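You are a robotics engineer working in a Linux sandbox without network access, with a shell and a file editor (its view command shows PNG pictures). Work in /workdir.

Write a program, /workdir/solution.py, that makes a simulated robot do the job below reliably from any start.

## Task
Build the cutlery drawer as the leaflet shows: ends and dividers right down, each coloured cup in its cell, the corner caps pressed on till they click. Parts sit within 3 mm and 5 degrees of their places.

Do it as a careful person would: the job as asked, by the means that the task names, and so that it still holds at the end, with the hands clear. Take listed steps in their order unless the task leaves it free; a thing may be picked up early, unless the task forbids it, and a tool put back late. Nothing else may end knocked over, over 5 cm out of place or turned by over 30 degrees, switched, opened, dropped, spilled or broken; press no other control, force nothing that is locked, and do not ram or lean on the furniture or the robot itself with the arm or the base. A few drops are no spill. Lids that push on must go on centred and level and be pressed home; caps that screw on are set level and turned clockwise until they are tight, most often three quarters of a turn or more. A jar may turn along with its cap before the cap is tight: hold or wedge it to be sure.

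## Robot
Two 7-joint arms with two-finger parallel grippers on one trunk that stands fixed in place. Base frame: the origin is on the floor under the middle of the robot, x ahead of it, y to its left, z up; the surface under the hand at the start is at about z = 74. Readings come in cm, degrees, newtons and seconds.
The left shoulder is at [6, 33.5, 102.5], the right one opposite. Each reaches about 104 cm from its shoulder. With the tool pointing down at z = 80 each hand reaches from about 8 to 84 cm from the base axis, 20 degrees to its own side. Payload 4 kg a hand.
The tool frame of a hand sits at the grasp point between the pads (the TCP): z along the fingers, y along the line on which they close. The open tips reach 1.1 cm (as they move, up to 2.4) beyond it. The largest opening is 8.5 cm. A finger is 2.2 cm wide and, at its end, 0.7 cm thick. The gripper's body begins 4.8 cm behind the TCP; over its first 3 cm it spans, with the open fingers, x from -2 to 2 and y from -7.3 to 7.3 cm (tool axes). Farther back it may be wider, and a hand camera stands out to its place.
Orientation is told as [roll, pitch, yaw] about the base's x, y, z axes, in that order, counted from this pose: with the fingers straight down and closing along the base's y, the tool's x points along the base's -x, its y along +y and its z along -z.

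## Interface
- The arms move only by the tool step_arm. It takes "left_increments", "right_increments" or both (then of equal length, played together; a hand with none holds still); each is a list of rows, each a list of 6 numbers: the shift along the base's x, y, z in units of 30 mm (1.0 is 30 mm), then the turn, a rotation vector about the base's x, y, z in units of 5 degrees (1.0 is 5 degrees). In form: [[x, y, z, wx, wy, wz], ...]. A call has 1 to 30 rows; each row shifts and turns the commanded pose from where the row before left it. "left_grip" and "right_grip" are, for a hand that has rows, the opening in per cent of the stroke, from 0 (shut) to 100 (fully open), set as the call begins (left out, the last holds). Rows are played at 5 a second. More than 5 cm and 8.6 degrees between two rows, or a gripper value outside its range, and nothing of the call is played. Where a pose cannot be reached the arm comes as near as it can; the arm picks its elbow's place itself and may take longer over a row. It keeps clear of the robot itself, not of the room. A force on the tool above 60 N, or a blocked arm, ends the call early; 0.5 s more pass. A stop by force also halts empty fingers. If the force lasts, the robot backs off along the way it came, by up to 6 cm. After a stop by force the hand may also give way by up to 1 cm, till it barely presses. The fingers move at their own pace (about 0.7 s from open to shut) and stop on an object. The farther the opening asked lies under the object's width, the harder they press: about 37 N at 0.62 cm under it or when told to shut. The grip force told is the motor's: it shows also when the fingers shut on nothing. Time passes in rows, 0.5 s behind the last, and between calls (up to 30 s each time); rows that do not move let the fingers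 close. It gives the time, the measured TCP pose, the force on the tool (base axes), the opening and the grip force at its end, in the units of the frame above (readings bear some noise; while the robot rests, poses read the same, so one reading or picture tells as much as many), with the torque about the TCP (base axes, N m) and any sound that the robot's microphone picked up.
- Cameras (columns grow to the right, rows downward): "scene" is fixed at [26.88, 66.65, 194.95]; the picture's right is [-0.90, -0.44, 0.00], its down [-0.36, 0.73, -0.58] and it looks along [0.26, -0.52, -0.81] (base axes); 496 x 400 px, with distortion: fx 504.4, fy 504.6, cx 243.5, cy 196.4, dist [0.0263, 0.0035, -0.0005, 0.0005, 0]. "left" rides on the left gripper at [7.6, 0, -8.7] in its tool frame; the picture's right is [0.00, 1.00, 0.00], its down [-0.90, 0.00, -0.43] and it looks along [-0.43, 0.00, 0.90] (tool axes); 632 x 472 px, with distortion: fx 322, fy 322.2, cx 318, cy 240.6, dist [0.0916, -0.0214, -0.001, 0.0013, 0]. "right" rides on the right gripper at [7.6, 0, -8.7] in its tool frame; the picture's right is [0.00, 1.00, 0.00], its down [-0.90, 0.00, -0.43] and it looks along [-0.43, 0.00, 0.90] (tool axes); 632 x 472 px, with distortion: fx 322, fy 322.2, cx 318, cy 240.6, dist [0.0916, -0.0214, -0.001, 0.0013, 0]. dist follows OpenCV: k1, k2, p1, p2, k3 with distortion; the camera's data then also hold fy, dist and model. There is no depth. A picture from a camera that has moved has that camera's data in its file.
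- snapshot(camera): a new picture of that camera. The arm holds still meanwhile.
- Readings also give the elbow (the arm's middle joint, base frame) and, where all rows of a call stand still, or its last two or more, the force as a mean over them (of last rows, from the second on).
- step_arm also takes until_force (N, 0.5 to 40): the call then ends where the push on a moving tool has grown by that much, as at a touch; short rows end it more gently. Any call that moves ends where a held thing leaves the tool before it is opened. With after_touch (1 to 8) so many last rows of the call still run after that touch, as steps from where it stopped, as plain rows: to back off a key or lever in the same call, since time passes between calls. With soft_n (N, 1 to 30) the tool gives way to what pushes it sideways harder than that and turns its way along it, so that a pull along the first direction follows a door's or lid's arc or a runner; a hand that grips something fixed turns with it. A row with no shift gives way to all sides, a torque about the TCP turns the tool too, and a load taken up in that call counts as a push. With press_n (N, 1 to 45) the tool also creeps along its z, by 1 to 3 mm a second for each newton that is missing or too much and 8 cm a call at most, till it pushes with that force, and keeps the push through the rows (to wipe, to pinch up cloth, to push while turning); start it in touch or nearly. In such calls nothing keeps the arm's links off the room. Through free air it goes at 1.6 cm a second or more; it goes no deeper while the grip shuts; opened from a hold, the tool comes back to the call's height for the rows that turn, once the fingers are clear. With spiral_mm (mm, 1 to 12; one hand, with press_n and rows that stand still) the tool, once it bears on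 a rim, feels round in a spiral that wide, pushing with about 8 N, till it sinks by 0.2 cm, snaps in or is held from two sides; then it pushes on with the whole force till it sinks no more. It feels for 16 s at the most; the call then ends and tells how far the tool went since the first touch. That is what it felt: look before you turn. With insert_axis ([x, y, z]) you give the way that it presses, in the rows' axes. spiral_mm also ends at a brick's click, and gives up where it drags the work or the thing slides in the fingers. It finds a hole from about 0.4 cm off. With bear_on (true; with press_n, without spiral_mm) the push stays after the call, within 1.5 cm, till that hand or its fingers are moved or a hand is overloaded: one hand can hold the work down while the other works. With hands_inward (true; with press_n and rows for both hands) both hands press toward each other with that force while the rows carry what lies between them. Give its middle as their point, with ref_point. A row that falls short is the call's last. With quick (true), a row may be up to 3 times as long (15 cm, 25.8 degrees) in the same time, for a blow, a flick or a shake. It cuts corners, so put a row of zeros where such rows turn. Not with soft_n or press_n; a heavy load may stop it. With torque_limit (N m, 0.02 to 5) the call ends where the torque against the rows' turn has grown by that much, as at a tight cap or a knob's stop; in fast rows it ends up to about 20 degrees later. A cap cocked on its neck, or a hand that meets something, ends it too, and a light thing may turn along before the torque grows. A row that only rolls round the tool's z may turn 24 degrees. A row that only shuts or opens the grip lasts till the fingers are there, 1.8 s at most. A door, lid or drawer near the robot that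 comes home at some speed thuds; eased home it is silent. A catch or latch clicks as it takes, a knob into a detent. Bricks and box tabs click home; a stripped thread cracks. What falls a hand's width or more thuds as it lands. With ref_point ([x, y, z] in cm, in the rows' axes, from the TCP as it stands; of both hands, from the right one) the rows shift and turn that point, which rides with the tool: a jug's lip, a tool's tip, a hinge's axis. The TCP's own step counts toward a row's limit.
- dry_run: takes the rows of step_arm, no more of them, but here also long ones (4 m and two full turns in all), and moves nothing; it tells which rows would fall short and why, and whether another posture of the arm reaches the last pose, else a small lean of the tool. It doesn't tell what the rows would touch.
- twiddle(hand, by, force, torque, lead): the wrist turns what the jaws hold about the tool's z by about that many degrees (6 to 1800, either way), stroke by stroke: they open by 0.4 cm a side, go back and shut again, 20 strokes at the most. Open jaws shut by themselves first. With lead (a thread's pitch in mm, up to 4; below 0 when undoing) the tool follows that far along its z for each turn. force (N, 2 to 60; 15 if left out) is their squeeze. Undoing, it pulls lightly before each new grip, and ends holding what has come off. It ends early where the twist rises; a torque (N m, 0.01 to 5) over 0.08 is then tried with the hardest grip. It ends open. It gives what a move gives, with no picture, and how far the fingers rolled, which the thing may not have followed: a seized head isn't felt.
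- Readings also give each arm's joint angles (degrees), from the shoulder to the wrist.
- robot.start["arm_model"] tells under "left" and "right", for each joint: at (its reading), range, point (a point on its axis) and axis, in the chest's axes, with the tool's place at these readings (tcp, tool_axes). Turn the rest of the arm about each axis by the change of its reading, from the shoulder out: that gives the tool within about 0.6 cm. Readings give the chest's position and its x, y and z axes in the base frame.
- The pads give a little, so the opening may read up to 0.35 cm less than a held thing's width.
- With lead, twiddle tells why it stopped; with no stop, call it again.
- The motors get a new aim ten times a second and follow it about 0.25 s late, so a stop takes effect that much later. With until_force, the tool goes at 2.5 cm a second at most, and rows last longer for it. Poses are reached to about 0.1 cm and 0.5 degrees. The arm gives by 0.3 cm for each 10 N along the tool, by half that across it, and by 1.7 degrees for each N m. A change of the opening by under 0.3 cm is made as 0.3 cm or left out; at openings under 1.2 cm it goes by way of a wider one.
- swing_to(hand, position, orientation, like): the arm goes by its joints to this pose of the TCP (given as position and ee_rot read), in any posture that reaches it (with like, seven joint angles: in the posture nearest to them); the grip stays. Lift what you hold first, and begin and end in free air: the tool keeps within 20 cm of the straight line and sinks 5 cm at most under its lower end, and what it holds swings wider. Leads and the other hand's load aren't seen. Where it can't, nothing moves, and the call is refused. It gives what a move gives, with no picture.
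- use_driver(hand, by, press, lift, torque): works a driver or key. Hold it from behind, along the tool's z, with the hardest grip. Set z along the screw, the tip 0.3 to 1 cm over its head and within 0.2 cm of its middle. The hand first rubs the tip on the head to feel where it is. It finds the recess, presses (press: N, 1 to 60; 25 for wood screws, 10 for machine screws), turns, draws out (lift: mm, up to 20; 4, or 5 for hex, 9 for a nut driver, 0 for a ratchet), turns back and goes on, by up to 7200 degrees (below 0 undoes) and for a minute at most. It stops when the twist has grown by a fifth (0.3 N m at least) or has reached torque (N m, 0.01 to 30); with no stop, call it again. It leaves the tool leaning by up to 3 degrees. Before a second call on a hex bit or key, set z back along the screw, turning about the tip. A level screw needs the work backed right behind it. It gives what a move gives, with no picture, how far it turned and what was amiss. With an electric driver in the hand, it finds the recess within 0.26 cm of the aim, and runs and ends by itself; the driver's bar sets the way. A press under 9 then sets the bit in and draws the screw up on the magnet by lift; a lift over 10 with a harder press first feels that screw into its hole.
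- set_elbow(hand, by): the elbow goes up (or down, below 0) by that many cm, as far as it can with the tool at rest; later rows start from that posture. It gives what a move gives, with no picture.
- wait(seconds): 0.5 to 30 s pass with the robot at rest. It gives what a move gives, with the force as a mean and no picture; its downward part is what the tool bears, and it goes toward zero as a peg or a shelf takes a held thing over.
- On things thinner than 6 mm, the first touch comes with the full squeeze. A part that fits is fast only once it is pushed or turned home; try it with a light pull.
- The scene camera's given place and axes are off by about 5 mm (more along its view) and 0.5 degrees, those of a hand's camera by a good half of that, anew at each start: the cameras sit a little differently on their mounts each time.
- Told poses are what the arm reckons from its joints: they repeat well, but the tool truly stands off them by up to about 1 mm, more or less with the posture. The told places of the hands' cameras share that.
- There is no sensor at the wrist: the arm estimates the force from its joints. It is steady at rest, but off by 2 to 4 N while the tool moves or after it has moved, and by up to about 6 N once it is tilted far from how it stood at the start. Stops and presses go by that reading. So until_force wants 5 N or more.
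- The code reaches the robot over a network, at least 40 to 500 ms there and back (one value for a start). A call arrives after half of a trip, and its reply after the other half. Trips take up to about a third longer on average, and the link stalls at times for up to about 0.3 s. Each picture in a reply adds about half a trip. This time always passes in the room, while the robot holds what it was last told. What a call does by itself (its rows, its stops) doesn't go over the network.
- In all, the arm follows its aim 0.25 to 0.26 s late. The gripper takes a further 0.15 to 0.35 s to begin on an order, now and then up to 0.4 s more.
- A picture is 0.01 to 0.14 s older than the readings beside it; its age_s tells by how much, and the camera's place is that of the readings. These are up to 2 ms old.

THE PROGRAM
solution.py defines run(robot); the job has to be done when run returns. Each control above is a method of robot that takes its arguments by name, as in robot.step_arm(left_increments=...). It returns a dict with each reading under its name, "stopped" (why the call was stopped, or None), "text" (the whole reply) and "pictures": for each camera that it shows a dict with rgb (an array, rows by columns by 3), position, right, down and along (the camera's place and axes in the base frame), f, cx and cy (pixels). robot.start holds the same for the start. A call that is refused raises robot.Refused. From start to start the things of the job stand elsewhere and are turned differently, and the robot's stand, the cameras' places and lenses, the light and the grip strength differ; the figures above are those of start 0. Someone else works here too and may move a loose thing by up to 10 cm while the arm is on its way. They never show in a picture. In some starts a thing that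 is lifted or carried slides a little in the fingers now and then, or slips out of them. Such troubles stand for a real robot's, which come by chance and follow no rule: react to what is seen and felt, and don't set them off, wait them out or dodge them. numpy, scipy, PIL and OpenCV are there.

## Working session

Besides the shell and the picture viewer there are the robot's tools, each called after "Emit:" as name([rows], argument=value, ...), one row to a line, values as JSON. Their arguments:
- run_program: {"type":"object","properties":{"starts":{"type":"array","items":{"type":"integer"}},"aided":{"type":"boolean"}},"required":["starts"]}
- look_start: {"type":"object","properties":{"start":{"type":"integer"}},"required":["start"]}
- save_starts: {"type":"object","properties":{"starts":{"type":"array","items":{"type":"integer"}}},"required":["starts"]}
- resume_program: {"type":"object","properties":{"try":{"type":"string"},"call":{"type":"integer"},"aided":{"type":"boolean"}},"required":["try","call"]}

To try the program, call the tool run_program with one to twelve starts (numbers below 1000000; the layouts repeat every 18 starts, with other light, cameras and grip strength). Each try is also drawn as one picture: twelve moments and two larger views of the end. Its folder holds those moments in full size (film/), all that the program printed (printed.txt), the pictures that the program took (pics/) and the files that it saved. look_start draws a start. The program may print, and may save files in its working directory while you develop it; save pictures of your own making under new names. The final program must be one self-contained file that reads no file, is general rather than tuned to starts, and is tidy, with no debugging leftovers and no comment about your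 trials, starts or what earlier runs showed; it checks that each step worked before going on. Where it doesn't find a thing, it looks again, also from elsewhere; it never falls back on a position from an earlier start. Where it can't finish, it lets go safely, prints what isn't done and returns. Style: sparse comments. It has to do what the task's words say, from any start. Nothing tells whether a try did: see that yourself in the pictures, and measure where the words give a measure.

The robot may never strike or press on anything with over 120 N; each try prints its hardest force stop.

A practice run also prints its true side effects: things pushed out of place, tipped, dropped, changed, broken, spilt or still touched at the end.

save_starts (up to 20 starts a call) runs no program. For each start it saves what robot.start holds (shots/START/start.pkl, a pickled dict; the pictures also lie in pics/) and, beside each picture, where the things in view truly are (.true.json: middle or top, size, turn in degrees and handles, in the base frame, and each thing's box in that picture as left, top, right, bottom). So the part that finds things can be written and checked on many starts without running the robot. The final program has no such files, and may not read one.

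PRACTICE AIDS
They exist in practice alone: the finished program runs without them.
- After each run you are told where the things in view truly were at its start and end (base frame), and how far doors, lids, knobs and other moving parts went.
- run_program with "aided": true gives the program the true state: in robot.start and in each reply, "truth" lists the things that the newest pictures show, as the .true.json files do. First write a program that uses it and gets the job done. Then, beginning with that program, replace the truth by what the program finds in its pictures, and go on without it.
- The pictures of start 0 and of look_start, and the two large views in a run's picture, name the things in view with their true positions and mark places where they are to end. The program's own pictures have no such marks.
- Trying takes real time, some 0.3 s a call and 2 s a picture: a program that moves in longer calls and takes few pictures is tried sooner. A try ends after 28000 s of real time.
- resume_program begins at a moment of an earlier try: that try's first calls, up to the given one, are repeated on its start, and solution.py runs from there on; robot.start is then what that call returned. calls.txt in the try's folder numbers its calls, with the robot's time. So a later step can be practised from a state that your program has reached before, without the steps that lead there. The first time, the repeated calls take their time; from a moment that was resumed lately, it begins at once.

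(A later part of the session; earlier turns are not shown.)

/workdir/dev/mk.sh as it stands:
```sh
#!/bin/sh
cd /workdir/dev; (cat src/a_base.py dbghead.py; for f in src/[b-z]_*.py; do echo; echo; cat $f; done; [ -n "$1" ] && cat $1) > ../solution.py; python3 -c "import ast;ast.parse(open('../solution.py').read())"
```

```bash
cd /workdir/dev; sed -n 290,540p src/g_job.py; cat sc.py sub.py
```

```text
    def let_go(self, arm):
        arm.load = None
        arm.grip(arm.grasp.width + LET_GO)
        clear = raised(arm.T, arm.grasp.depth + 1)
        arm.play(between(arm.T, clear, 0.8) + between(clear, within_reach(arm.hand, raised(arm.T, 9)), 2))

    def put_down(self, arm, T):
        thing = arm.load
        arm.travel(raised(T, 2.5) @ arm.hold)
        if thing.kind not in ROUND:
            with contextlib.suppress(Trouble):
                self.measure(arm, self.watch(arm.mate, thing))
        if thing.lost:
            raise Trouble(f"the {thing.name} slipped out")
        if not arm.line(raised(T, 1.0) @ arm.hold, 0.45, until_force=8):
            arm.line(raised(T, -0.3) @ arm.hold, 0.15, until_force=6)
        dbg("   down", gap(T, thing.T))  # dbg
        if not arm.grasp.seats:
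            arm.line(raised(arm.T, 0.25), 0.15)
        self.let_go(arm)
        thing.T, thing.lost = T, bool(not arm.grasp.seats or tilt_of(T) > 1)

    def hand_over(self, giver, T, grasp):
        """Passes the load to the other hand."""
        thing, taker = giver.load, giver.mate
        taker.park()
        giver.travel(T @ giver.hold)
        taker.travel(thing.T @ grasp.T @ shift(z=-10), OPEN)
        width = grasp.width + SLACKS[0]
        try:
            self.measure(giver, True)
            tool = thing.T @ grasp.T
            taker.play([taker.T] * 3 + between(taker.T, tool @ shift(z=-grasp.depth - 2), 1.2), width, until_force=8)
            taker.line(tool, 0.5, until_force=7)
            dbg("   round", gap(taker.T, tool))  # dbg
            if norm(gap(taker.T, tool)[:3]) > 0.5:
                raise Trouble(f"the fingers do not get round the {thing.name}")
            self.close_on(taker, thing, grasp)
        except Trouble:
            taker.grip(width)
            taker.line(T @ grasp.T @ shift(z=-10), 1.2)
            raise
        giver.load = None
        taker.take(thing, grasp)
        giver.grip(giver.grasp.width + 1.5)
        giver.line(giver.T @ shift(z=-10), 1.2)
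        giver.park()

    def inspect(self, views, thing, seat):
        """Finds a part at its seat; tells how far above and beside it it is."""
        shell, scene = self.shell, self.scene()
        for view in views:
            view.sway = (0.07, 0.07)
        with shell.loosened((1, 1, 0.1, 0.12, 0.12, 4)), thing.loosened(AT_SEAT[thing.kind == "cap"]):
            self.confirm(views, shell, False)
            thing.T = shell.T @ seat
            mark = track(views, thing, scene, thing.T, (0.4, 0.4, 2.2 if thing.kind == "cup" else 1.2, 0, 0, 0))
            best_fit(views, [shell, thing], scene)
        high, _, aside = offset_from(thing, shell.T @ seat)
        dbg("   inspect", thing.name, mark, high, aside, gap(shell.T @ seat, thing.T))  # dbg
        return (high, aside) if mark > 0.35 else (np.inf, np.inf)

    def bear_on(self, arm, touch, forces):
        """Pushes down at a pose, harder each time, till there is a click or the tips slide; gives the push."""
        arm.play([arm.T] * 3 + between(arm.T, raised(touch, 0.9), 1.0) + [raised(touch, 0.9)], 0)
        idle = arm.force
        arm.line(raised(touch, -0.8), 0.15, until_force=8)
        dbg("   touched", gap(touch, arm.T)[:3], arm.force)  # dbg
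        for force in forces:
            slid = gap(touch, arm.T)
            if "snap" in arm.heard or norm(slid[:2]) > 0.4 or slid[2] < -2.5 or arm.play([arm.T] * 8, press_n=force, insert_axis=[0, 0, -1]):
                break
            dbg("   pressed", force, gap(touch, arm.T)[:3], arm.force)  # dbg
        push = idle - arm.force
        arm.line(raised(arm.T, 1.8), 0.6)
        return push

    def press(self, thing, spot, forces):
        """Pushes down on a spot of a part with the shut fingertips; tells whether it clicked."""
        options = []
        for arm, twist, lean, heading in itertools.product(self.arms, range(0, 360, 90), (0, 12, 18, 24, 32), range(-45, 46, 15)):
            R = rot(Z * heading) @ rot(Y * -lean) @ rot(Z * twist) @ DOWN
            hold = pose(R=R) @ shift(*-np.r_[np.clip(-R[2, :2] / 0.15, -1, 1) * (0.95, 0.6), tip_reach(0)])
            tool = pose(apply(thing.T, spot)) @ hold
            options.append((effort(arm, tool, thing.mishaps) - 4 * R[2, 1] ** 2 + lean / 10 + 0.3 * arm.parked(), arm, hold))
        for cost, arm, hold in sorted(options, key=lambda o: o[0]):
            if cost < np.inf and fits_in(pose(apply(thing.T, spot)) @ hold, ((0, 0), (0, 3)), self.known(thing), 0.2):
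                break
        else:
            raise Trouble(f"the {thing.name} cannot be pressed")
        thing.mishaps.append(pose(apply(thing.T, spot)) @ hold)
        arm.travel(pose(apply(thing.T, spot) + Z * 7) @ hold, 4.5)
        self.confirm([arm.look()], self.shell)
        touch, arm.heard = pose(apply(thing.T, spot)) @ hold, ""
        if thing.kind == "cap" and hold[2, 2] > -0.99:
            # a tip's edge tilts the cap unless the arm's slanting push is aimed through the pin
            push = self.bear_on(arm, shift(*-0.4 * unit(hold[:2, 2])) @ touch, (15,))
            slant = push[:2] / max(-push[2], 10)
            touch = shift(*-unit(slant) * min(norm(slant), 0.55)) @ touch
            dbg("   slant", slant)  # dbg
        if "snap" not in arm.heard:
            self.bear_on(arm, touch, forces)
        arm.line(within_reach(arm.hand, raised(touch, 8)))
        arm.grip(OPEN)
        return "snap" in arm.heard

    def next_move(self, step):
        """The part to use for a step, and what to do with it first."""
        for thing in self.things:
            if thing.lost and len(thing.mishaps) < 12 and (thing.T is not None and thing not in self.missing or thing is self.shell):
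                self.search(thing)
                self.missing += [thing] * thing.lost
        if self.shell.lost:
            raise Trouble("the shell is not to be found")
        loose = [arm.load for arm in self.arms if arm.load] or [t for t in self.things if t.paint == step.paint and t.seat is None]
        if all(t.lost for t in loose):
            self.search(loose[0])
        planners, goals = [Planner(self.arms, t) for t in loose if not t.lost], release_poses(loose[0], self.shell.T @ step.seat)
        if not planners:
            raise Trouble(f"the {loose[0].name} is not to be found")
        move, planner = min(((p.plan(goals, self.table), p) for p in planners), key=lambda m: m[0].cost)
        if move.cost == np.inf and planner.holder:
            move = planner.put_away(self.table)
        dbg(" plan", step.name, move.cost, move.arm.hand, move.end, move.grasp.width, move.goal is not None and move.goal[:3, 3])  # dbg
        if move.cost == np.inf:
            planner.thing.lost = not planner.holder
            raise Trouble(f"there is no way to bring the {planner.thing.name} to its place")
        return planner.thing, move

    def bring(self, step):
        """Gets a part to the step's seat, with fresh grips on the way if one grip cannot do."""
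        for _ in range(7):
            thing, move = self.next_move(step)
            arm, place = move.arm, inv(self.shell.T) @ move.goal
            if not arm.load:
                self.pick(move, thing)
            thing.mishaps.append(move.goal @ arm.hold)
            arm.heard = ""
            if move.end == "seat":
                self.set_in(arm, place)
                self.let_go(arm)
            elif move.end == "table":
                self.put_down(arm, move.goal)
            else:
                self.hand_over(arm, move.goal, move.onward)
            thing.mishaps.pop()
            if move.end == "seat":
                step.part, step.clicked = thing, "snap" in arm.heard
                step.seat = thing.seat = min(alike(thing, step.seat), key=lambda T: norm(gap(T, place)[3:]))
                self.shell.riders.append(thing)
                return
        raise Trouble(f"the {thing.name} does not get to its place")

    def settle(self, step):
        """Makes sure that the step's part is right down, and a cap clicked on."""
        thing = step.part
        for attempt in range(4):
            near = [arm for arm in self.arms if not arm.parked()]
            if attempt or not near:
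                near = [arm for arm in self.arms if self.watch(arm, thing, skip=2 * attempt)]
            high, aside = self.inspect([arm.look() for arm in near], thing, step.seat)
            if high < np.inf:
                thing.seat = inv(self.shell.T) @ thing.T
            if high < (0.45 if thing.kind == "cap" else SEATED) and aside < 0.3 and (thing.kind != "cap" or step.clicked):
                thing.seat = thing.seat if thing.kind == "cup" else step.seat
                thing.T, step.done = self.shell.T @ thing.seat, True
                return
            if thing.kind == "cap" and high < 0.45 and aside < 0.4:
                thing.seat = raised(step.seat, 0.1)
                step.clicked = self.press(thing, Z * 1.3, (24, 31, 38, 45))
            elif attempt and thing.kind != "cap" and high < 2.5 and aside < 0.5:
                self.press(thing, max(press_spots(thing), key=lambda spot: apply(thing.T, spot)[2]), (8 + 6 * attempt,))
            elif attempt:
                break
        if thing.kind == "cap" and high < 0.45 and aside < 0.3:
            raise Trouble(f"the {thing.name} has not clicked")
        self.shell.riders.remove(thing)
        step.part, thing.seat, thing.lost = None, None, True
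        raise Trouble(f"the {thing.name} is not in its place")

    def carry_out(self, step):
        for _ in range(9):
            checkpoint(self, step)  # dbg
            try:
                if self.shell.lost:
                    self.search(self.shell)
                if not step.part:
                    self.bring(step)
                self.settle(step)
                return True
            except Trouble as trouble:
                print(f"Trying again with {step.name}: {trouble}.")
                dbg("!!", trouble)  # dbg
        return False

    def build(self):
        for step in self.steps:
            if not step.done and not self.carry_out(step) and step.paint in ("back", "front", "cross", "long"):
                break

    def withdraw(self):
        """Puts down what is still held and takes both hands away."""
        for arm in self.arms:
            with contextlib.suppress(Trouble):
                if arm.load:
                    move = Planner(self.arms, arm.load).put_away(self.table)
                    if move.cost < np.inf:
                        self.put_down(arm, move.goal)
        for arm in self.arms:
            with contextlib.suppress(Trouble):
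                arm.park()

    def review(self):
        """A last look at the whole drawer; tells whether a part has to be seen to again."""
        views = []
        for arm in self.arms:
            side = SIDE[arm.hand]
            poses = [viewing(self.shell.T[:3, 3] + (0, aside * side, 6), heading * side, elevation, 46)
                     for aside, heading, elevation in itertools.product((15, 20), (-10, 15, 35), (45, 55))]
            if any(map(arm.visit, sorted(poses, key=lambda T: strain(arm.hand, T)))):
                views.append(arm.look())
        self.confirm(views, self.shell, False)
        for step in self.steps: dbg("   review", step.name, step.done and np.round(evidence(views, step.part, self.scene()), 2))  # dbg
        amiss = [step for step in self.steps if step.done and evidence(views, step.part, self.scene())[0] < -12]
        for step in amiss:
            step.done = False
        return bool(amiss)


def run(robot):
    builder = Builder(robot)
    try:
        builder.survey()
        builder.build()
        builder.withdraw()
        if builder.review():
            builder.build()
            builder.withdraw()
    except Trouble as trouble:
        print(f"Not done: {trouble}.")
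        builder.withdraw()
    for step in builder.steps:
        if not step.done:
            print(f"Not done: {step.name} is not in its place.")
# brief of runs: python3 sc.py 031
import sys,glob,re
for d in sorted(glob.glob('../runs/'+sys.argv[1]+'*')):
    L=open(d+'/log.txt').read().split('\n'); print('#####',d[8:],'layout',int(d.split('start')[1])%18,'snaps',sum('snap' in l for l in L),[l for l in L if l.startswith('==')][-1])
    step='';n=0;cf=0
    for k,l in enumerate(L):
        if l.startswith('=='):
            if n>8 or cf>3: print('   ',step,'measures',n,'cannot',cf)
            step=l[:36];n=0;cf=0
        n+=l.startswith('   at'); cf+='cannot follow' in l
        if re.search('!!|search|dropped|miss|short|blocked|limit|thud',l) or l.startswith(' plan') and ' seat ' not in l: print('  ',k,l.strip()[:150])
    print('   review',[float(re.search(r'\[ *(\S+)',l).group(1)) for l in L if 'review' in l and '[' in l])
def sub(f,a,b):
    s=open(f).read(); assert s.count(a)==1,(f,s.count(a),a); open(f,'w').write(s.replace(a,b))
def between_marks(f,a,z,b):
    s=open(f).read(); i=s.index(a); j=s.index(z,i) if z else len(s); open(f,'w').write(s[:i]+b+s[j:])
A,B,C,D,E,F,G=['src/'+n+'.py' for n in 'a_base b_shapes c_fit d_find e_arms f_plan g_job'.split()]
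```

```bash
cd /workdir/dev; ./mk.sh; cp -r src /tmp/src_v3d; ls ../runs | tail -5; cat rep.py | head -60
```

```text
033_start67
033_start68
033_start69
033_start70
033_start71
exec(open('off.py').read())
def load(run):
    global ST,MK,FILES
    d=glob.glob('../runs/'+run)[0]
    ST,MK=pickle.load(open(d+'/state.pkl','rb'))
    FILES=[f for f in sorted(glob.glob(d+'/pics/*.png'),key=lambda f:int(os.path.basename(f).split('_')[0])) if not os.path.basename(f).startswith('000')]
    return len(ST),len(FILES)
def thaw(fr):
    W=[]
    for s in fr:
        t=Thing(s['name'],s['kind'],s['T'],paint=s['paint']); t.lost=s['lost']; t.seat=s['seat']; W.append(t)
    for t,s in zip(W,fr):
        if s['rider']: W[0].riders.append(t)
    return W
def view(i):
    s=ST[i]; c=Camera(); c.error=s['error']; c.table_tone=s['tone']
    v=View(loadpic(FILES[i]),c,s['width']); v.blockers=[(hand_shape(round(s['mate'][1],1)),s['mate'][0],0.3)]
    return v
def crop(v,things,scene,at,size=150,scale=3):
    im=overlay(v,things,scene,scale)[::-1,::-1]; u=(v.project(np.array([at]))[0][0]*scale).astype(int); h=int(size*scale/2)
    im=cv2.copyMakeBorder(im,h,h,h,h,cv2.BORDER_CONSTANT); u=np.clip(u,0,(632*scale-1,472*scale-1)).astype(int)
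    return np.ascontiguousarray(im[u[1]:u[1]+2*h,u[0]:u[0]+2*h][::-1,::-1])
```

Emit:
run_program(starts=[68,72,73,74,75,76])

```text
start 68: the program ran to its end; ended at 1207 s after 539 calls; force stops 0; side effects: none; picture: runs/034_start68/film.png
truly, at the start (base frame, cm): drawer shell middle [68.2, 0.1, 78.1], turned 97.0 degrees; drawer back middle [72.3, -29.2, 77.3], turned -101.0 degrees; cutlery drawer front middle [76.0, 29.8, 78.6], turned -87.0 degrees; cross divider middle [59.7, -40.1, 77.2], turned -19.0 degrees; long divider middle [43.1, -10.2, 77.2], turned -80.0 degrees; cross divider middle [58.3, -44.3, 77.2], turned -19.0 degrees; long divider middle [47.5, -9.4, 77.2], turned -80.0 degrees; drawer cup middle [57.0, 31.6, 77.3], turned -46.0 degrees; drawer cup middle [71.6, 47.4, 77.3], turned -134.0 degrees; drawer cup middle [52.1, 42.9, 77.3], turned 97.0 degrees; corner cap middle [47.7, 27.4, 74.6], turned -77.0 degrees; corner cap middle [43.8, 22.4, 74.6], turned -153.0 degrees; corner cap middle [58.7, -24.7, 74.6], turned 144.0 degrees; corner cap middle [52.6, -31.5, 74.6], turned -67.0 degrees; long stand middle [45.3, -9.8, 75.0], turned -80.0 degrees; short stand middle [59.0, -42.2, 75.0], turned -19.0 degrees
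truly, at the end (base frame, cm): drawer shell middle [68.1, 0.0, 78.1], turned 97.0 degrees; drawer back middle [65.9, 18.5, 78.1], turned -83.0 degrees; cutlery drawer front middle [70.6, -21.3, 79.4], turned 97.0 degrees; cross divider middle [66.7, 11.9, 77.6], turned -173.0 degrees; long divider middle [71.3, 0.4, 77.5], turned 97.0 degrees; cross divider middle [67.5, 5.5, 77.5], turned 7.0 degrees; long divider middle [64.9, -0.3, 77.5], turned 97.0 degrees; drawer cup middle [72.6, 15.8, 78.1], turned -83.0 degrees; drawer cup middle [66.3, 14.9, 78.1], turned -83.0 degrees; drawer cup middle [60.0, 14.3, 78.1], turned 6.0 degrees; corner cap middle [55.9, 17.3, 82.2], turned 10.0 degrees; corner cap middle [76.0, 19.7, 82.2], turned -53.0 degrees; corner cap middle [80.3, -17.3, 82.2], turned -10.0 degrees; corner cap middle [60.3, -19.6, 82.2], turned 30.0 degrees; long stand middle [45.3, -9.8, 75.0], turned -80.0 degrees

start 72: the program ran to its end; ended at 1192 s after 549 calls; force stops 0; side effects: none; picture: runs/034_start72/film.png
truly, at the start (base frame, cm): drawer shell middle [71.0, -10.9, 78.1], turned -90.0 degrees; drawer back middle [77.4, -36.9, 77.3], turned -92.0 degrees; cutlery drawer front middle [67.7, 18.6, 78.6], turned -112.0 degrees; cross divider middle [66.5, -46.3, 77.2], turned -25.0 degrees; long divider middle [49.7, -13.0, 77.2], turned -100.0 degrees; cross divider middle [64.6, -50.4, 77.2], turned -25.0 degrees; long divider middle [54.1, -13.7, 77.2], turned -100.0 degrees; drawer cup middle [64.6, 35.4, 77.3], turned -90.0 degrees; drawer cup middle [82.0, 32.3, 77.3], turned -98.0 degrees; drawer cup middle [54.3, 32.4, 77.3], turned -111.0 degrees; corner cap middle [47.8, 15.5, 74.6], turned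 176.0 degrees; corner cap middle [50.1, 10.3, 74.6], turned 159.0 degrees; corner cap middle [57.3, -35.9, 74.6], turned 12.0 degrees; corner cap middle [45.1, -41.8, 74.6], turned 98.0 degrees; long stand middle [51.9, -13.4, 75.0], turned -100.0 degrees; short stand middle [65.5, -48.3, 75.0], turned -25.0 degrees
truly, at the end (base frame, cm): drawer shell middle [71.1, -10.9, 78.1], turned -90.0 degrees; drawer back middle [70.9, -29.6, 78.1], turned 90.0 degrees; cutlery drawer front middle [71.2, 10.6, 79.4], turned -90.0 degrees; cross divider middle [71.0, -16.4, 77.5], turned -1.0 degrees; long divider middle [67.8, -10.9, 77.5], turned -90.0 degrees; cross divider middle [71.0, -22.8, 77.6], turned 0.0 degrees; long divider middle [74.2, -10.9, 77.5], turned -90.0 degrees; drawer cup middle [64.5, -26.0, 78.1], turned -91.0 degrees; drawer cup middle [71.0, -25.9, 78.1], turned -1.0 degrees; drawer cup middle [77.4, -26.0, 78.1], turned 180.0 degrees; corner cap middle [60.8, -29.5, 82.2], turned 91.0 degrees; corner cap middle [81.0, -29.6, 82.2], turned 63.0 degrees; corner cap middle [61.1, 7.7, 82.2], turned 43.0 degrees; corner cap middle [81.3, 7.6, 82.2], turned 2.0 degrees; long stand middle [51.9, -13.4, 75.0], turned -100.0 degrees

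start 73: the program ran to its end; ended at 1337 s after 569 calls; force stops 0; side effects: none; picture: runs/034_start73/film.png
truly, at the start (base frame, cm): drawer shell middle [65.5, -2.0, 78.1], turned -85.0 degrees; drawer back middle [63.0, -25.5, 77.3], turned -90.0 degrees; cutlery drawer front middle [65.1, 29.1, 78.6], turned -104.0 degrees; cross divider middle [66.8, -33.2, 77.2], turned -27.0 degrees; long divider middle [42.1, 8.0, 77.2], turned -98.0 degrees; cross divider middle [64.8, -37.2, 77.2], turned -27.0 degrees; long divider middle [46.6, 7.3, 77.2], turned -98.0 degrees; drawer cup middle [62.9, 45.5, 77.3], turned 87.0 degrees; drawer cup middle [76.6, 41.2, 77.3], turned -85.0 degrees; drawer cup middle [49.1, 45.8, 77.3], turned 88.0 degrees; corner cap middle [55.3, 43.0, 74.6], turned -141.0 degrees; corner cap middle [42.8, 30.6, 74.6], turned -2.0 degrees; corner cap middle [40.9, -18.5, 74.6], turned -166.0 degrees; corner cap middle [45.7, -30.5, 74.6], turned -28.0 degrees; short stand middle [65.8, -35.2, 75.0], turned -27.0 degrees; long stand middle [44.3, 7.6, 75.0], turned -98.0 degrees
truly, at the end (base frame, cm): drawer shell middle [65.6, -1.9, 78.1], turned -85.0 degrees; drawer back middle [67.3, -20.4, 78.1], turned 95.0 degrees; cutlery drawer front middle [63.6, 19.5, 79.4], turned -85.0 degrees; cross divider middle [66.7, -13.7, 77.5], turned 5.0 degrees; long divider middle [62.4, -2.2, 77.5], turned -85.0 degrees; cross divider middle [66.1, -7.3, 77.5], turned 5.0 degrees; long divider middle [68.7, -1.6, 77.5], turned -85.0 degrees; drawer cup middle [60.6, -17.5, 78.1], turned -85.0 degrees; drawer cup middle [67.0, -16.8, 78.1], turned -84.0 degrees; drawer cup middle [73.4, -16.3, 78.1],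 turned 6.0 degrees; corner cap middle [53.8, 15.7, 82.2], turned -166.0 degrees; corner cap middle [77.3, -19.5, 82.2], turned -120.0 degrees; corner cap middle [73.9, 17.6, 82.2], turned 69.0 degrees; corner cap middle [57.2, -21.3, 82.2], turned -123.0 degrees; long stand middle [44.3, 7.7, 75.0], turned -98.0 degrees; short stand middle [65.8, -35.2, 75.0], turned -27.0 degrees

start 74: the program ran to its end; ended at 1391 s after 869 calls; force stops 0; side effects: none; picture: runs/034_start74/film.png
truly, at the start (base frame, cm): drawer shell middle [60.2, -8.2, 78.1], turned -106.0 degrees; drawer back middle [65.4, -35.1, 77.3], turned -81.0 degrees; cutlery drawer front middle [53.8, 21.1, 78.6], turned -82.0 degrees; cross divider middle [62.2, -45.1, 77.2], turned 8.0 degrees; long divider middle [34.9, -12.0, 77.2], turned -91.0 degrees; cross divider middle [62.8, -49.5, 77.2], turned 8.0 degrees; long divider middle [39.4, -12.1, 77.2], turned -91.0 degrees; drawer cup middle [54.8, 37.7, 77.3], turned -61.0 degrees; drawer cup middle [80.6, 21.3, 77.3], turned 152.0 degrees; drawer cup middle [39.3, 36.7, 77.3], turned 90.0 degrees; corner cap middle [37.3, 20.9, 74.6], turned 54.0 degrees; corner cap middle [35.5, 12.2, 74.6], turned -118.0 degrees; corner cap middle [50.2, -40.2, 74.6], turned -77.0 degrees; corner cap middle [38.8, -51.3, 74.6], turned -78.0 degrees; long stand middle [37.2, -12.0, 75.0], turned -91.0 degrees; short stand middle [62.5, -47.3, 75.0], turned 8.0 degrees
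truly, at the end (base frame, cm): drawer shell middle [60.2, -8.1, 78.1], turned -106.0 degrees; drawer back middle [55.2, -25.9, 78.1], turned 74.0 degrees; cutlery drawer front middle [66.0, 12.7, 79.4], turned -106.0 degrees; cross divider middle [58.8, -13.3, 77.5], turned -16.0 degrees; long divider middle [57.2, -7.1, 77.5], turned -106.0 degrees; cross divider middle [57.1, -19.5, 77.5], turned -16.0 degrees; long divider middle [63.3, -8.9, 77.5], turned -106.0 degrees; drawer cup middle [50.0, -20.8, 78.1], turned -16.0 degrees; drawer cup middle [56.2, -22.5, 78.1], turned 165.0 degrees; drawer cup middle [62.4, -24.3, 78.1], turned -106.0 degrees; corner cap middle [55.5, 12.6, 82.2], turned -151.0 degrees; corner cap middle [75.0, 7.1, 82.2], turned 54.0 degrees; corner cap middle [65.0, -28.7, 82.2], turned -103.0 degrees; corner cap middle [45.5, -23.3, 82.2], turned -124.0 degrees; long stand middle [37.1, -12.0, 75.0], turned -91.0 degrees
Trying again with the teal cup: the right hand has no free way.
Trying again with the teal cup: the right hand has no free way.
Trying again with the yellow cup: the yellow cup is not where it was.
Trying again with a corner cap: the right hand has no free way.
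Trying again with a corner cap: the right hand has no free way.
Trying again with a corner cap: the right hand has no free way.
Trying again with a corner cap: the right hand has no free way.
Trying again with a corner cap: the right hand has no free way.
Trying again with a corner cap: the right hand has no free way.
Trying again with a corner cap: the right hand has no free way.

start 75: the program ran to its end; ended at 1360 s after 563 calls; force stops 0; side effects: none; picture: runs/034_start75/film.png
truly, at the start (base frame, cm): drawer shell middle [62.3, -11.9, 78.1], turned 78.0 degrees; drawer back middle [58.0, -35.5, 77.3], turned -90.0 degrees; cutlery drawer front middle [60.9, 21.9, 78.6], turned -85.0 degrees; cross divider middle [61.7, -44.2, 77.2], turned 33.0 degrees; long divider middle [37.8, -9.7, 77.2], turned -89.0 degrees; cross divider middle [64.1, -47.9, 77.2], turned 33.0 degrees; long divider middle [42.3, -9.6, 77.2], turned -89.0 degrees; drawer cup middle [60.1, 31.8, 77.3], turned -93.0 degrees; drawer cup middle [82.7, 31.7, 77.3], turned 141.0 degrees; drawer cup middle [45.0, 38.1, 77.3], turned 21.0 degrees; corner cap middle [36.6, 25.9, 74.6], turned -119.0 degrees; corner cap middle [59.1, 13.8, 74.6], turned 84.0 degrees; corner cap middle [50.4, -43.9, 74.6], turned 48.0 degrees; corner cap middle [35.7, -34.4, 74.6], turned -23.0 degrees; long stand middle [40.1, -9.7, 75.0], turned -89.0 degrees; short stand middle [62.9, -46.0, 75.0], turned 33.0 degrees
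truly, at the end (base frame, cm): drawer shell middle [62.4, -11.6, 78.1], turned 78.0 degrees; drawer back middle [66.3, 6.6, 78.1], turned -102.0 degrees; cutlery drawer front middle [58.0, -32.6, 79.4], turned 78.0 degrees; cross divider middle [63.6, -6.2, 77.5], turned -12.0 degrees; long divider middle [65.5, -12.2, 77.5], turned 78.0 degrees; cross divider middle [64.9, 0.1, 77.5], turned -12.0 degrees; long divider middle [59.3, -10.9, 77.5], turned 78.0 degrees; drawer cup middle [71.9, 1.9, 78.1], turned 168.0 degrees; drawer cup middle [65.5, 3.1, 78.1], turned 78.0 degrees; drawer cup middle [59.3, 4.5, 78.1], turned 78.0 degrees; corner cap middle [48.7, -27.7, 82.2], turned -137.0 degrees; corner cap middle [56.4, 8.7, 82.2], turned 51.0 degrees; corner cap middle [68.4, -31.9, 82.2], turned -43.0 degrees; corner cap middle [76.2, 4.5, 82.2], turned -15.0 degrees; long stand middle [40.0, -9.7, 75.0], turned -89.0 degrees
Trying again with the front: the front is not where it was.

start 76: the program ran to its end; ended at 1272 s after 516 calls; force stops 0; side effects: none; picture: runs/034_start76/film.png
truly, at the start (base frame, cm): drawer shell middle [61.2, -15.0, 78.1], turned 79.0 degrees; drawer back middle [61.8, -42.8, 77.3], turned -92.0 degrees; cutlery drawer front middle [60.1, 14.1, 78.6], turned -97.0 degrees; cross divider middle [57.7, -50.6, 77.2], turned 14.0 degrees; long divider middle [35.3, -17.5, 77.2], turned -91.0 degrees; cross divider middle [58.8, -55.0, 77.2], turned 14.0 degrees; long divider middle [39.8, -17.6, 77.2], turned -91.0 degrees; drawer cup middle [55.6, 26.5, 77.3], turned -21.0 degrees; drawer cup middle [74.6, 29.9, 77.3], turned -129.0 degrees; drawer cup middle [41.8, 21.8, 77.3], turned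 -101.0 degrees; corner cap middle [39.6, 13.8, 74.6], turned -29.0 degrees; corner cap middle [33.4, 4.0, 74.6], turned 59.0 degrees; corner cap middle [45.4, -40.6, 74.6], turned -69.0 degrees; corner cap middle [36.8, -42.2, 74.6], turned 135.0 degrees; short stand middle [58.2, -52.8, 75.0], turned 14.0 degrees; long stand middle [37.5, -17.5, 75.0], turned -91.0 degrees
truly, at the end (base frame, cm): drawer shell middle [61.2, -15.0, 78.1], turned 78.0 degrees; drawer back middle [64.9, 3.3, 78.1], turned -102.0 degrees; cutlery drawer front middle [56.9, -36.0, 79.4], turned 78.0 degrees; cross divider middle [63.5, -3.3, 77.5], turned -12.0 degrees; long divider middle [64.3, -15.6, 77.5], turned 78.0 degrees; cross divider middle [62.3, -9.6, 77.5], turned -12.0 degrees; long divider middle [58.0, -14.3, 77.5], turned 78.0 degrees; drawer cup middle [70.5, -1.4, 78.1], turned -102.0 degrees; drawer cup middle [64.2, -0.1, 78.1], turned -101.0 degrees; drawer cup middle [58.0, 1.2, 78.1], turned -101.0 degrees; corner cap middle [55.0, 5.3, 82.2], turned -76.0 degrees; corner cap middle [74.8, 1.2, 82.2], turned 107.0 degrees; corner cap middle [47.6, -31.2, 82.2], turned 49.0 degrees; corner cap middle [67.4, -35.2, 82.2], turned -133.0 degrees; long stand middle [37.5, -17.5, 75.0], turned -91.0 degrees
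```

```bash
cd /workdir/dev; python3 sc.py 034; grep -c "elbow off" ../runs/034*/log.txt; grep "elbow off" ../runs/034*/log.txt | cut -c1-260 | head -30
```

```text
##### 034_start68 layout 14 snaps 4 == 12 a corner cap clock 1062.7 cpu 259
   16 found short stand [ 59.08 -42.24  74.  ] 161.31 0.67
   39 plan the front 9.75 left table 1.6 [68. 40. 74.]
   review [86.32, 260.36, 89.27, 100.83, 276.6, 280.38, 79.8, 35.02, 74.26, 25.26, 23.2, 29.04, 40.26]
##### 034_start72 layout 0 snaps 4 == 12 a corner cap clock 1065.1 cpu 242
   16 found short stand [ 65.56 -48.24  74.  ] 154.93 0.74
   19 plan the back 6.09 right table 1.2 [ 72. -40.  74.]
   168 plan the yellow cup 4.73 left table 5.6 [56. 24. 74.]
   review [171.92, 256.06, 83.08, 97.31, 273.3, 242.66, 28.22, 74.86, 61.18, 44.8, 33.65, 30.88, 29.24]
##### 034_start73 layout 1 snaps 4 == 12 a corner cap clock 1206.8 cpu 251
   16 found short stand [ 65.83 -35.14  74.  ] 152.93 0.6
   19 plan the back 4.85 right table 1.2 [ 52. -24.  74.]
    == 0 the back clock 65.9 cpu 41 measures 5 cannot 39
   review [108.47, 272.35, 72.0, 131.04, 280.15, 251.99, 68.7, 86.18, 44.48, 29.92, 24.26, 22.87, 26.58]
##### 034_start74 layout 2 snaps 4 == 22 a corner cap clock 1268.6 cpu 298
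   98 found short stand [ 62.54 -47.24  74.  ] 8.2 0.69
     measures 0 cannot 70
   270 !! the right hand has no free way
    == 6 the teal cup clock 549.4 cpu 14 measures 0 cannot 28
   287 !! the right hand has no free way
    == 7 the teal cup clock 564.6 cpu 14 measures 0 cannot 14
   314 !! the yellow cup is not where it was
   316 search 127 5 yellow cup 0.82 [75.65 23.59 77.3 ] 151.71 179.99
   317 plan the yellow cup 7.82 left table 5.5 [52.  24.  76.8]
   323 search 134 5 yellow cup 0.95 [47.47 24.86 76.72] 79.97 89.99
   324 plan the yellow cup 5.41 left table 5.5 [68. 28. 74.]
   332 search 141 5 yellow cup 0.88 [68.02 26.48 77.3 ] 90.55 0.01
   404 !! the right hand has no free way
    == 12 a corner cap clock 962.6 cpu 2 measures 0 cannot 28
   421 !! the right hand has no free way
    == 13 a corner cap clock 980.3 cpu 2 measures 0 cannot 14
   438 !! the right hand has no free way
    == 14 a corner cap clock 980.3 cpu 2 measures 0 cannot 14
   455 !! the right hand has no free way
    == 15 a corner cap clock 980.3 cpu 2 measures 0 cannot 14
   472 !! the right hand has no free way
    == 16 a corner cap clock 980.3 cpu 2 measures 0 cannot 14
   489 !! the right hand has no free way
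    == 17 a corner cap clock 980.3 cpu 2 measures 0 cannot 14
   548 !! the right hand has no free way
    == 19 a corner cap clock 1081.7 cpu  measures 0 cannot 28
   review [41.18, 347.69, 63.85, 101.44, 253.6, 270.33, 1.28, 47.96, 36.0, 26.32, 12.36, 52.55, 28.96]
##### 034_start75 layout 3 snaps 4 == 13 a corner cap clock 1239.2 cpu 299
   16 found short stand [ 62.85 -46.05  74.  ] 32.97 0.65
   42 !! the front is not where it was
   44 search 30 5 front 0.83 [67.58 25.19 78.58] -85.55 0.06
   45 plan the front 4.73 left table 1.6 [48. 20. 74.]
   review [83.78, 222.6, 41.29, 90.79, 241.51, 252.38, 16.64, 2.81, 39.26, 19.1, 17.74, 23.1, 21.57]
##### 034_start76 layout 4 snaps 4 == 12 a corner cap clock 1126.3 cpu 258
   16 found short stand [ 58.12 -52.78  74.  ] 13.78 0.63
   review [89.02, 207.48, 65.39, 103.08, 237.2, 245.63, 10.32, 61.39, 25.82, 28.04, 22.9, 19.26, 19.84]
../runs/034_start68/log.txt:0
../runs/034_start72/log.txt:0
../runs/034_start73/log.txt:0
../runs/034_start74/log.txt:54
../runs/034_start75/log.txt:4
../runs/034_start76/log.txt:0
../runs/034_start74/log.txt:    elbow off right 4.7 [  2.29 -58.01 136.12] [ 14.29 -45.6  141.94] [ 78.5 -37.7 105.7  90.8  36.9  79.7  88.4] [ 30.93 -70.02 100.02]
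../runs/034_start74/log.txt:    elbow off right 33.0 [ 25.79 -48.31 136.39] [ 22.15 -33.58 141.36] [139.2 -37.2 105.5  72.7  34.   94.6  78.5] [ 53.12 -32.9  108.38]
../runs/034_start74/log.txt:    elbow off right 38.0 [ 16.21 -38.72 142.9 ] [ 15.06 -32.56 143.58] [143.  -16.7 128.1  91.7  21.3  55.8 -19.6] [ 57.88 -29.47 108.23]
../runs/034_start74/log.txt:    elbow off right 43.7 [ 10.29 -49.01 141.2 ] [ 14.46 -45.93 141.8 ] [ 99.1 -23.5 148.2  89.4  12.6  71.  -17.8] [ 31.05 -70.08 100.  ]
../runs/034_start74/log.txt:    elbow off right 49.6 [ 32.1  -34.01 135.52] [ 29.95 -28.16 136.68] [ 174.3  -38.9  138.3   44.8   21.4  101.3 -113.8] [ 59.95 -19.19 111.85]
../runs/034_start74/log.txt:    elbow off right 54.3 [ 10.3 -48.7 141.3] [ 14.29 -45.69 141.91] [  99.3  -23.   148.8   89.9   12.3   70.4 -107.5] [ 30.98 -70.08 100.08]
../runs/034_start74/log.txt:    elbow off right 123.7 [ 33.8  -37.09 133.79] [ 20.43 -25.56 141.22] [169.1 -42.7  92.5  66.7  51.1 106.4  80.5] [ 50.55 -12.62 111.75]
../runs/034_start74/log.txt:    elbow off right 127.1 [ 19.89 -54.71 135.8 ] [ 16.49 -35.1  143.22] [120.  -38.6  88.4  83.9  37.4  94.7  52.5] [ 47.53 -38.9  108.4 ]
../runs/034_start74/log.txt:    elbow off right 132.2 [ 17.3  -38.68 142.59] [ 14.98 -31.52 143.56] [146.4 -18.1 122.7  91.4  34.8  65.1 -56.3] [ 55.93 -29.99 108.34]
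../runs/034_start74/log.txt:    elbow off right 138.0 [  9.5  -49.21 141.22] [ 14.27 -45.56 141.96] [ 96.3 -23.6 144.   90.4  14.6  70.5 -56.4] [ 30.94 -69.97 100.01]
../runs/034_start74/log.txt:    elbow off right 143.7 [ 19.51 -37.89 142.11] [ 17.9  -31.68 142.82] [ 153.8  -20.5  132.5   74.9   11.4   87.7 -134.1] [ 49.96 -24.53 111.87]
../runs/034_start74/log.txt:    elbow off right 147.8 [ 10.22 -48.89 141.3 ] [ 14.37 -45.74 141.88] [  98.7  -23.3  147.6   89.9   13.    70.6 -108.5] [ 31.02 -70.06 100.02]
../runs/034_start74/log.txt:    elbow off right 162.0 [ 41.01 -45.89 122.09] [ 39.51 -33.91 127.94] [157.5 -63.  118.   50.8  50.1  96.5 -11.6] [ 65.52 -35.05  90.79]
../runs/034_start74/log.txt:    elbow off right 183.3 [ 37.42 -53.21 121.89] [ 25.87 -29.48 139.38] [145.4 -63.4  89.4 100.8  72.7  84.5  98.3] [ 54.84 -25.97  89.54]
../runs/034_start74/log.txt:    elbow off right 220.9 [ -0.   -65.49 128.58] [ 14.4  -45.71 141.88] [ 77.6 -52.5  85.5  90.6  52.4  93.3  62.3] [ 31.02 -69.99  99.96]
../runs/034_start74/log.txt:    elbow off right 252.9 [ 32.49 -40.21 134.42] [ 28.67 -28.23 137.56] [ 161.5  -41.2  132.7   93.5  -30.6   36.9 -125.7] [ 56.79   1.68 100.19]
../runs/034_start74/log.txt:    elbow off right 290.0 [ 32.31 -54.3  127.62] [ 34.47 -41.56 132.42] [138.4 -54.1 126.6  67.5  41.9  77.2   0.2] [ 62.71 -49.59  90.07]
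../runs/034_start74/log.txt:    elbow off right 306.1 [ 35.39 -38.21 132.21] [ 31.12 -26.53 135.53] [166.9 -45.7 133.3  84.5  35.2  65.1 -55.6] [ 56.99 -19.44  88.29]
../runs/034_start74/log.txt:    elbow off right 351.1 [ 32.69 -52.9  128.21] [ 34.06 -39.34 133.31] [140.6 -53.  125.3  71.4  41.8  75.9  -5.9] [ 62.22 -45.03  90.02]
../runs/034_start74/log.txt:    elbow off right 366.9 [ 37.8  -34.3  130.08] [ 32.6  -23.43 133.51] [174.8 -49.7 133.7  76.4  35.9  68.7 -58.7] [ 58.74 -13.31  88.17]
../runs/034_start74/log.txt:    elbow off right 416.3 [ 35.6  -41.31 131.21] [ 19.42 -24.79 141.42] [162.  -47.8  99.  110.6  51.3  70.2   6.7] [ 39.39 -12.08  89.89]
../runs/034_start74/log.txt:    elbow off right 432.7 [ 45.81 -35.2  115.99] [ 35.78 -20.78 129.38] [175.1 -72.1  94.7  60.8  72.1  94.3  18.4] [63.22 -8.91 88.21]
../runs/034_start74/log.txt:    elbow off right 492.1 [ -0.   -67.09 126.4 ] [ 14.41 -45.91 141.82] [ 78.2 -56.3  81.   90.2  55.5  97.1 -20.1] [ 31.11 -70.1   99.97]
../runs/034_start74/log.txt:    elbow off right 520.1 [ 41.01 -52.42 115.61] [ 40.38 -39.38 126.04] [149.1 -72.7  95.6  44.8  30.6 101.  -44.8] [ 63.31 -25.08  98.06]
../runs/034_start74/log.txt:    elbow off right 564.6 [  1.31 -60.09 134.3 ] [ 14.34 -45.71 141.9 ] [ 77.6 -41.6  99.9  90.6  41.1  83.  -70.4] [ 31.01 -69.98 100.  ]
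../runs/034_start74/log.txt:    elbow off right 603.6 [ 28.8  -62.4  122.17] [ 32.19 -44.57 133.52] [125.8 -62.9 101.   67.5  25.9  88.4 -71.3] [ 57.49 -38.45  98.02]
../runs/034_start74/log.txt:    elbow off right 636.7 [  3.   -57.28 136.68] [ 14.46 -45.81 141.84] [ 79.8 -36.4 108.9  90.2  34.8  79.1 -90.8] [ 31.04 -69.98 100.  ]
../runs/034_start74/log.txt:    elbow off left 790.7 [ 38.09  59.72 108.01] [ 42.73  43.95 120.18] [-38.3  83.3 -72.3  56.5  28.5  71.1  86.1] [68.06 29.23 80.86]
../runs/034_start74/log.txt:    elbow off left 820.1 [ 35.1   37.39 132.59] [ 24.24  24.02 139.22] [ -6.8  45.1 -67.4  78.7  62.9  88.6  74.3] [ 58.92  18.67 100.37]
../runs/034_start74/log.txt:    elbow off left 852.5 [ 39.71  50.49 120.59] [ 37.58  34.91 130.28] [-26.   65.4 -72.8  55.9  44.3  82.5  63.8] [67.91 26.79 92.01]
```

```bash
cd /workdir/dev; head -100 ../runs/034_start74/log.txt | cut -c1-220; sed -n 1,30p ../runs/034_start74/calls.txt | cut -c1-250; cat j1.py
```

```text
    elbow off right 4.7 [  2.29 -58.01 136.12] [ 14.29 -45.6  141.94] [ 78.5 -37.7 105.7  90.8  36.9  79.7  88.4] [ 30.93 -70.02 100.02]
    cannot follow right 0 0 0
    cannot follow right 0 0 1
    cannot follow right 4 0 0
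    cannot follow right 0 10 0
    cannot follow right 4 8 1
    cannot follow right 9 0 0
    cannot follow right 5 10 0
    cannot follow right 9 0 1
    cannot follow right 15 0 0
    cannot follow right 11 12 1
    cannot follow right 5 22 0
    cannot follow right 5 22 1
    cannot follow right 21 8 0
    cannot follow right 17 20 1
    elbow off right 33.0 [ 25.79 -48.31 136.39] [ 22.15 -33.58 141.36] [139.2 -37.2 105.5  72.7  34.   94.6  78.5] [ 53.12 -32.9  108.38]
    elbow off right 38.0 [ 16.21 -38.72 142.9 ] [ 15.06 -32.56 143.58] [143.  -16.7 128.1  91.7  21.3  55.8 -19.6] [ 57.88 -29.47 108.23]
    cannot follow right 0 0 0
    cannot follow right 0 0 1
    cannot follow right 4 0 0
    cannot follow right 0 10 0
    cannot follow right 4 8 1
    cannot follow right 9 0 0
    cannot follow right 5 10 0
    cannot follow right 9 0 1
    cannot follow right 15 0 0
    cannot follow right 11 12 1
    cannot follow right 5 22 0
    cannot follow right 5 22 1
    cannot follow right 21 8 0
    cannot follow right 17 20 1
    elbow off right 43.7 [ 10.29 -49.01 141.2 ] [ 14.46 -45.93 141.8 ] [ 99.1 -23.5 148.2  89.4  12.6  71.  -17.8] [ 31.05 -70.08 100.  ]
    cannot follow right 0 0 0
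    cannot follow right 0 0 1
    cannot follow right 4 0 0
    cannot follow right 0 10 0
    cannot follow right 4 8 1
    cannot follow right 9 0 0
    cannot follow right 5 10 0
    cannot follow right 9 0 1
    cannot follow right 15 0 0
    cannot follow right 11 12 1
    cannot follow right 5 22 0
    cannot follow right 5 22 1
    cannot follow right 21 8 0
    cannot follow right 17 20 1
    elbow off right 49.6 [ 32.1  -34.01 135.52] [ 29.95 -28.16 136.68] [ 174.3  -38.9  138.3   44.8   21.4  101.3 -113.8] [ 59.95 -19.19 111.85]
    elbow off right 54.3 [ 10.3 -48.7 141.3] [ 14.29 -45.69 141.91] [  99.3  -23.   148.8   89.9   12.3   70.4 -107.5] [ 30.98 -70.08 100.08]
    elbow off right 123.7 [ 33.8  -37.09 133.79] [ 20.43 -25.56 141.22] [169.1 -42.7  92.5  66.7  51.1 106.4  80.5] [ 50.55 -12.62 111.75]
    elbow off right 127.1 [ 19.89 -54.71 135.8 ] [ 16.49 -35.1  143.22] [120.  -38.6  88.4  83.9  37.4  94.7  52.5] [ 47.53 -38.9  108.4 ]
    elbow off right 132.2 [ 17.3  -38.68 142.59] [ 14.98 -31.52 143.56] [146.4 -18.1 122.7  91.4  34.8  65.1 -56.3] [ 55.93 -29.99 108.34]
    cannot follow right 0 0 0
    cannot follow right 0 0 1
    cannot follow right 4 0 0
    cannot follow right 0 10 0
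    cannot follow right 4 8 1
    cannot follow right 9 0 0
    cannot follow right 5 10 0
    cannot follow right 9 0 1
    cannot follow right 15 0 0
    cannot follow right 11 12 1
    cannot follow right 5 22 0
    cannot follow right 5 22 1
    cannot follow right 21 8 0
    cannot follow right 17 20 1
    elbow off right 138.0 [  9.5  -49.21 141.22] [ 14.27 -45.56 141.96] [ 96.3 -23.6 144.   90.4  14.6  70.5 -56.4] [ 30.94 -69.97 100.01]
    cannot follow right 0 0 0
    cannot follow right 0 0 1
    cannot follow right 4 0 0
    cannot follow right 0 10 0
    cannot follow right 4 8 1
    cannot follow right 9 0 0
    cannot follow right 5 10 0
    cannot follow right 9 0 1
    cannot follow right 15 0 0
    cannot follow right 11 12 1
    cannot follow right 5 22 0
    cannot follow right 5 22 1
    cannot follow right 21 8 0
    cannot follow right 17 20 1
    elbow off right 143.7 [ 19.51 -37.89 142.11] [ 17.9  -31.68 142.82] [ 153.8  -20.5  132.5   74.9   11.4   87.7 -134.1] [ 49.96 -24.53 111.87]
    elbow off right 147.8 [ 10.22 -48.89 141.3 ] [ 14.37 -45.74 141.88] [  98.7  -23.3  147.6   89.9   13.    70.6 -108.5] [ 31.02 -70.06 100.02]
found shell [60.14 -8.11 74.  ] -105.53 0.91
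found leaflet [ 80.27 -11.52  74.57] -88.01 0.92
found front [54.14 18.32 73.93] -81.62 0.95
found teal cup [39.18 36.74 73.99] 89.87 0.76
found yellow cup [80.54 21.39 73.99] 152.29 0.79
found red cup [54.7  37.51 73.98] 119.98 0.77
found long divider [ 39.39 -12.06  74.48] -91.28 0.95
found long divider [ 34.91 -11.97  74.49] -91.27 0.96
found cross divider [ 62.86 -49.48  74.49] 7.97 0.95
found cross divider [ 62.23 -45.01  74.48] 7.89 0.95
found back [ 65.45 -35.07  73.97] -81.06 0.95
found corner cap [37.22 20.9  74.02] -0.28 0.91
found corner cap [ 50.19 -40.13  73.99] -0.24 0.87
found corner cap [35.46 12.23 74.  ] 76.48 0.92
found corner cap [ 38.82 -51.33  74.  ] 0.32 0.85
found long stand [ 37.15 -12.01  74.  ] -91.31 0.62
found short stand [ 62.54 -47.24  74.  ] 8.2 0.69
cams ('teal', 'yellow', 'red') [array([-0.08,  0.05, -0.41, -0.02, -0.26, -0.03, -0.05]), array([ 0.27,  0.09, -0.09, -0.12, -0.12, -0.32,  0.02])]
1 0.1 s dry_run
2 4.7 s step_arm
3 4.8 s dry_run
4 6.8 s step_arm
5 6.9 s snapshot
6 7.1 s dry_run
7 10.3 s step_arm
8 10.4 s snapshot
9 10.5 s dry_run
10 15.3 s step_arm
11 15.4 s snapshot
12 15.6 s dry_run
13 20.0 s step_arm
14 20.1 s snapshot
15 20.3 s dry_run
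16 23.1 s step_arm
17 23.2 s snapshot
18 23.4 s dry_run
19 27.6 s step_arm
20 27.7 s dry_run
21 27.8 s dry_run
22 27.9 s dry_run
23 28.1 s dry_run
24 28.2 s dry_run
25 28.3 s dry_run
26 28.4 s dry_run
27 28.5 s dry_run
28 28.6 s dry_run
29 28.8 s dry_run
30 28.9 s dry_run
exec(open('rep.py').read())
load(sys.argv[1]); last={}
for i in eval(sys.argv[2]):
    T=view(i).tool; h=ST[i]['hand']
    if h in last and norm(gap(last[h],T)[:3])<9: continue
    last[h]=T; L,b,r,e=posture(h,T); span=T[:3,3]-WRIST*T[:3,2]-SHOULDER[h]; u=e-SHOULDER[h]
    print(i,h,T[:3,3].round(),'wrist',(span+SHOULDER[h]).round(),'len %.0f bend %.0f roll %.0f'%(L,b,r),'j2 %.0f'%np.degrees(np.arctan2(u[:2]@unit(span[:2]),u[2])),'az %.0f'%np.degrees(np.arctan2(span[1],span[0])),ST[i]['load'])
```

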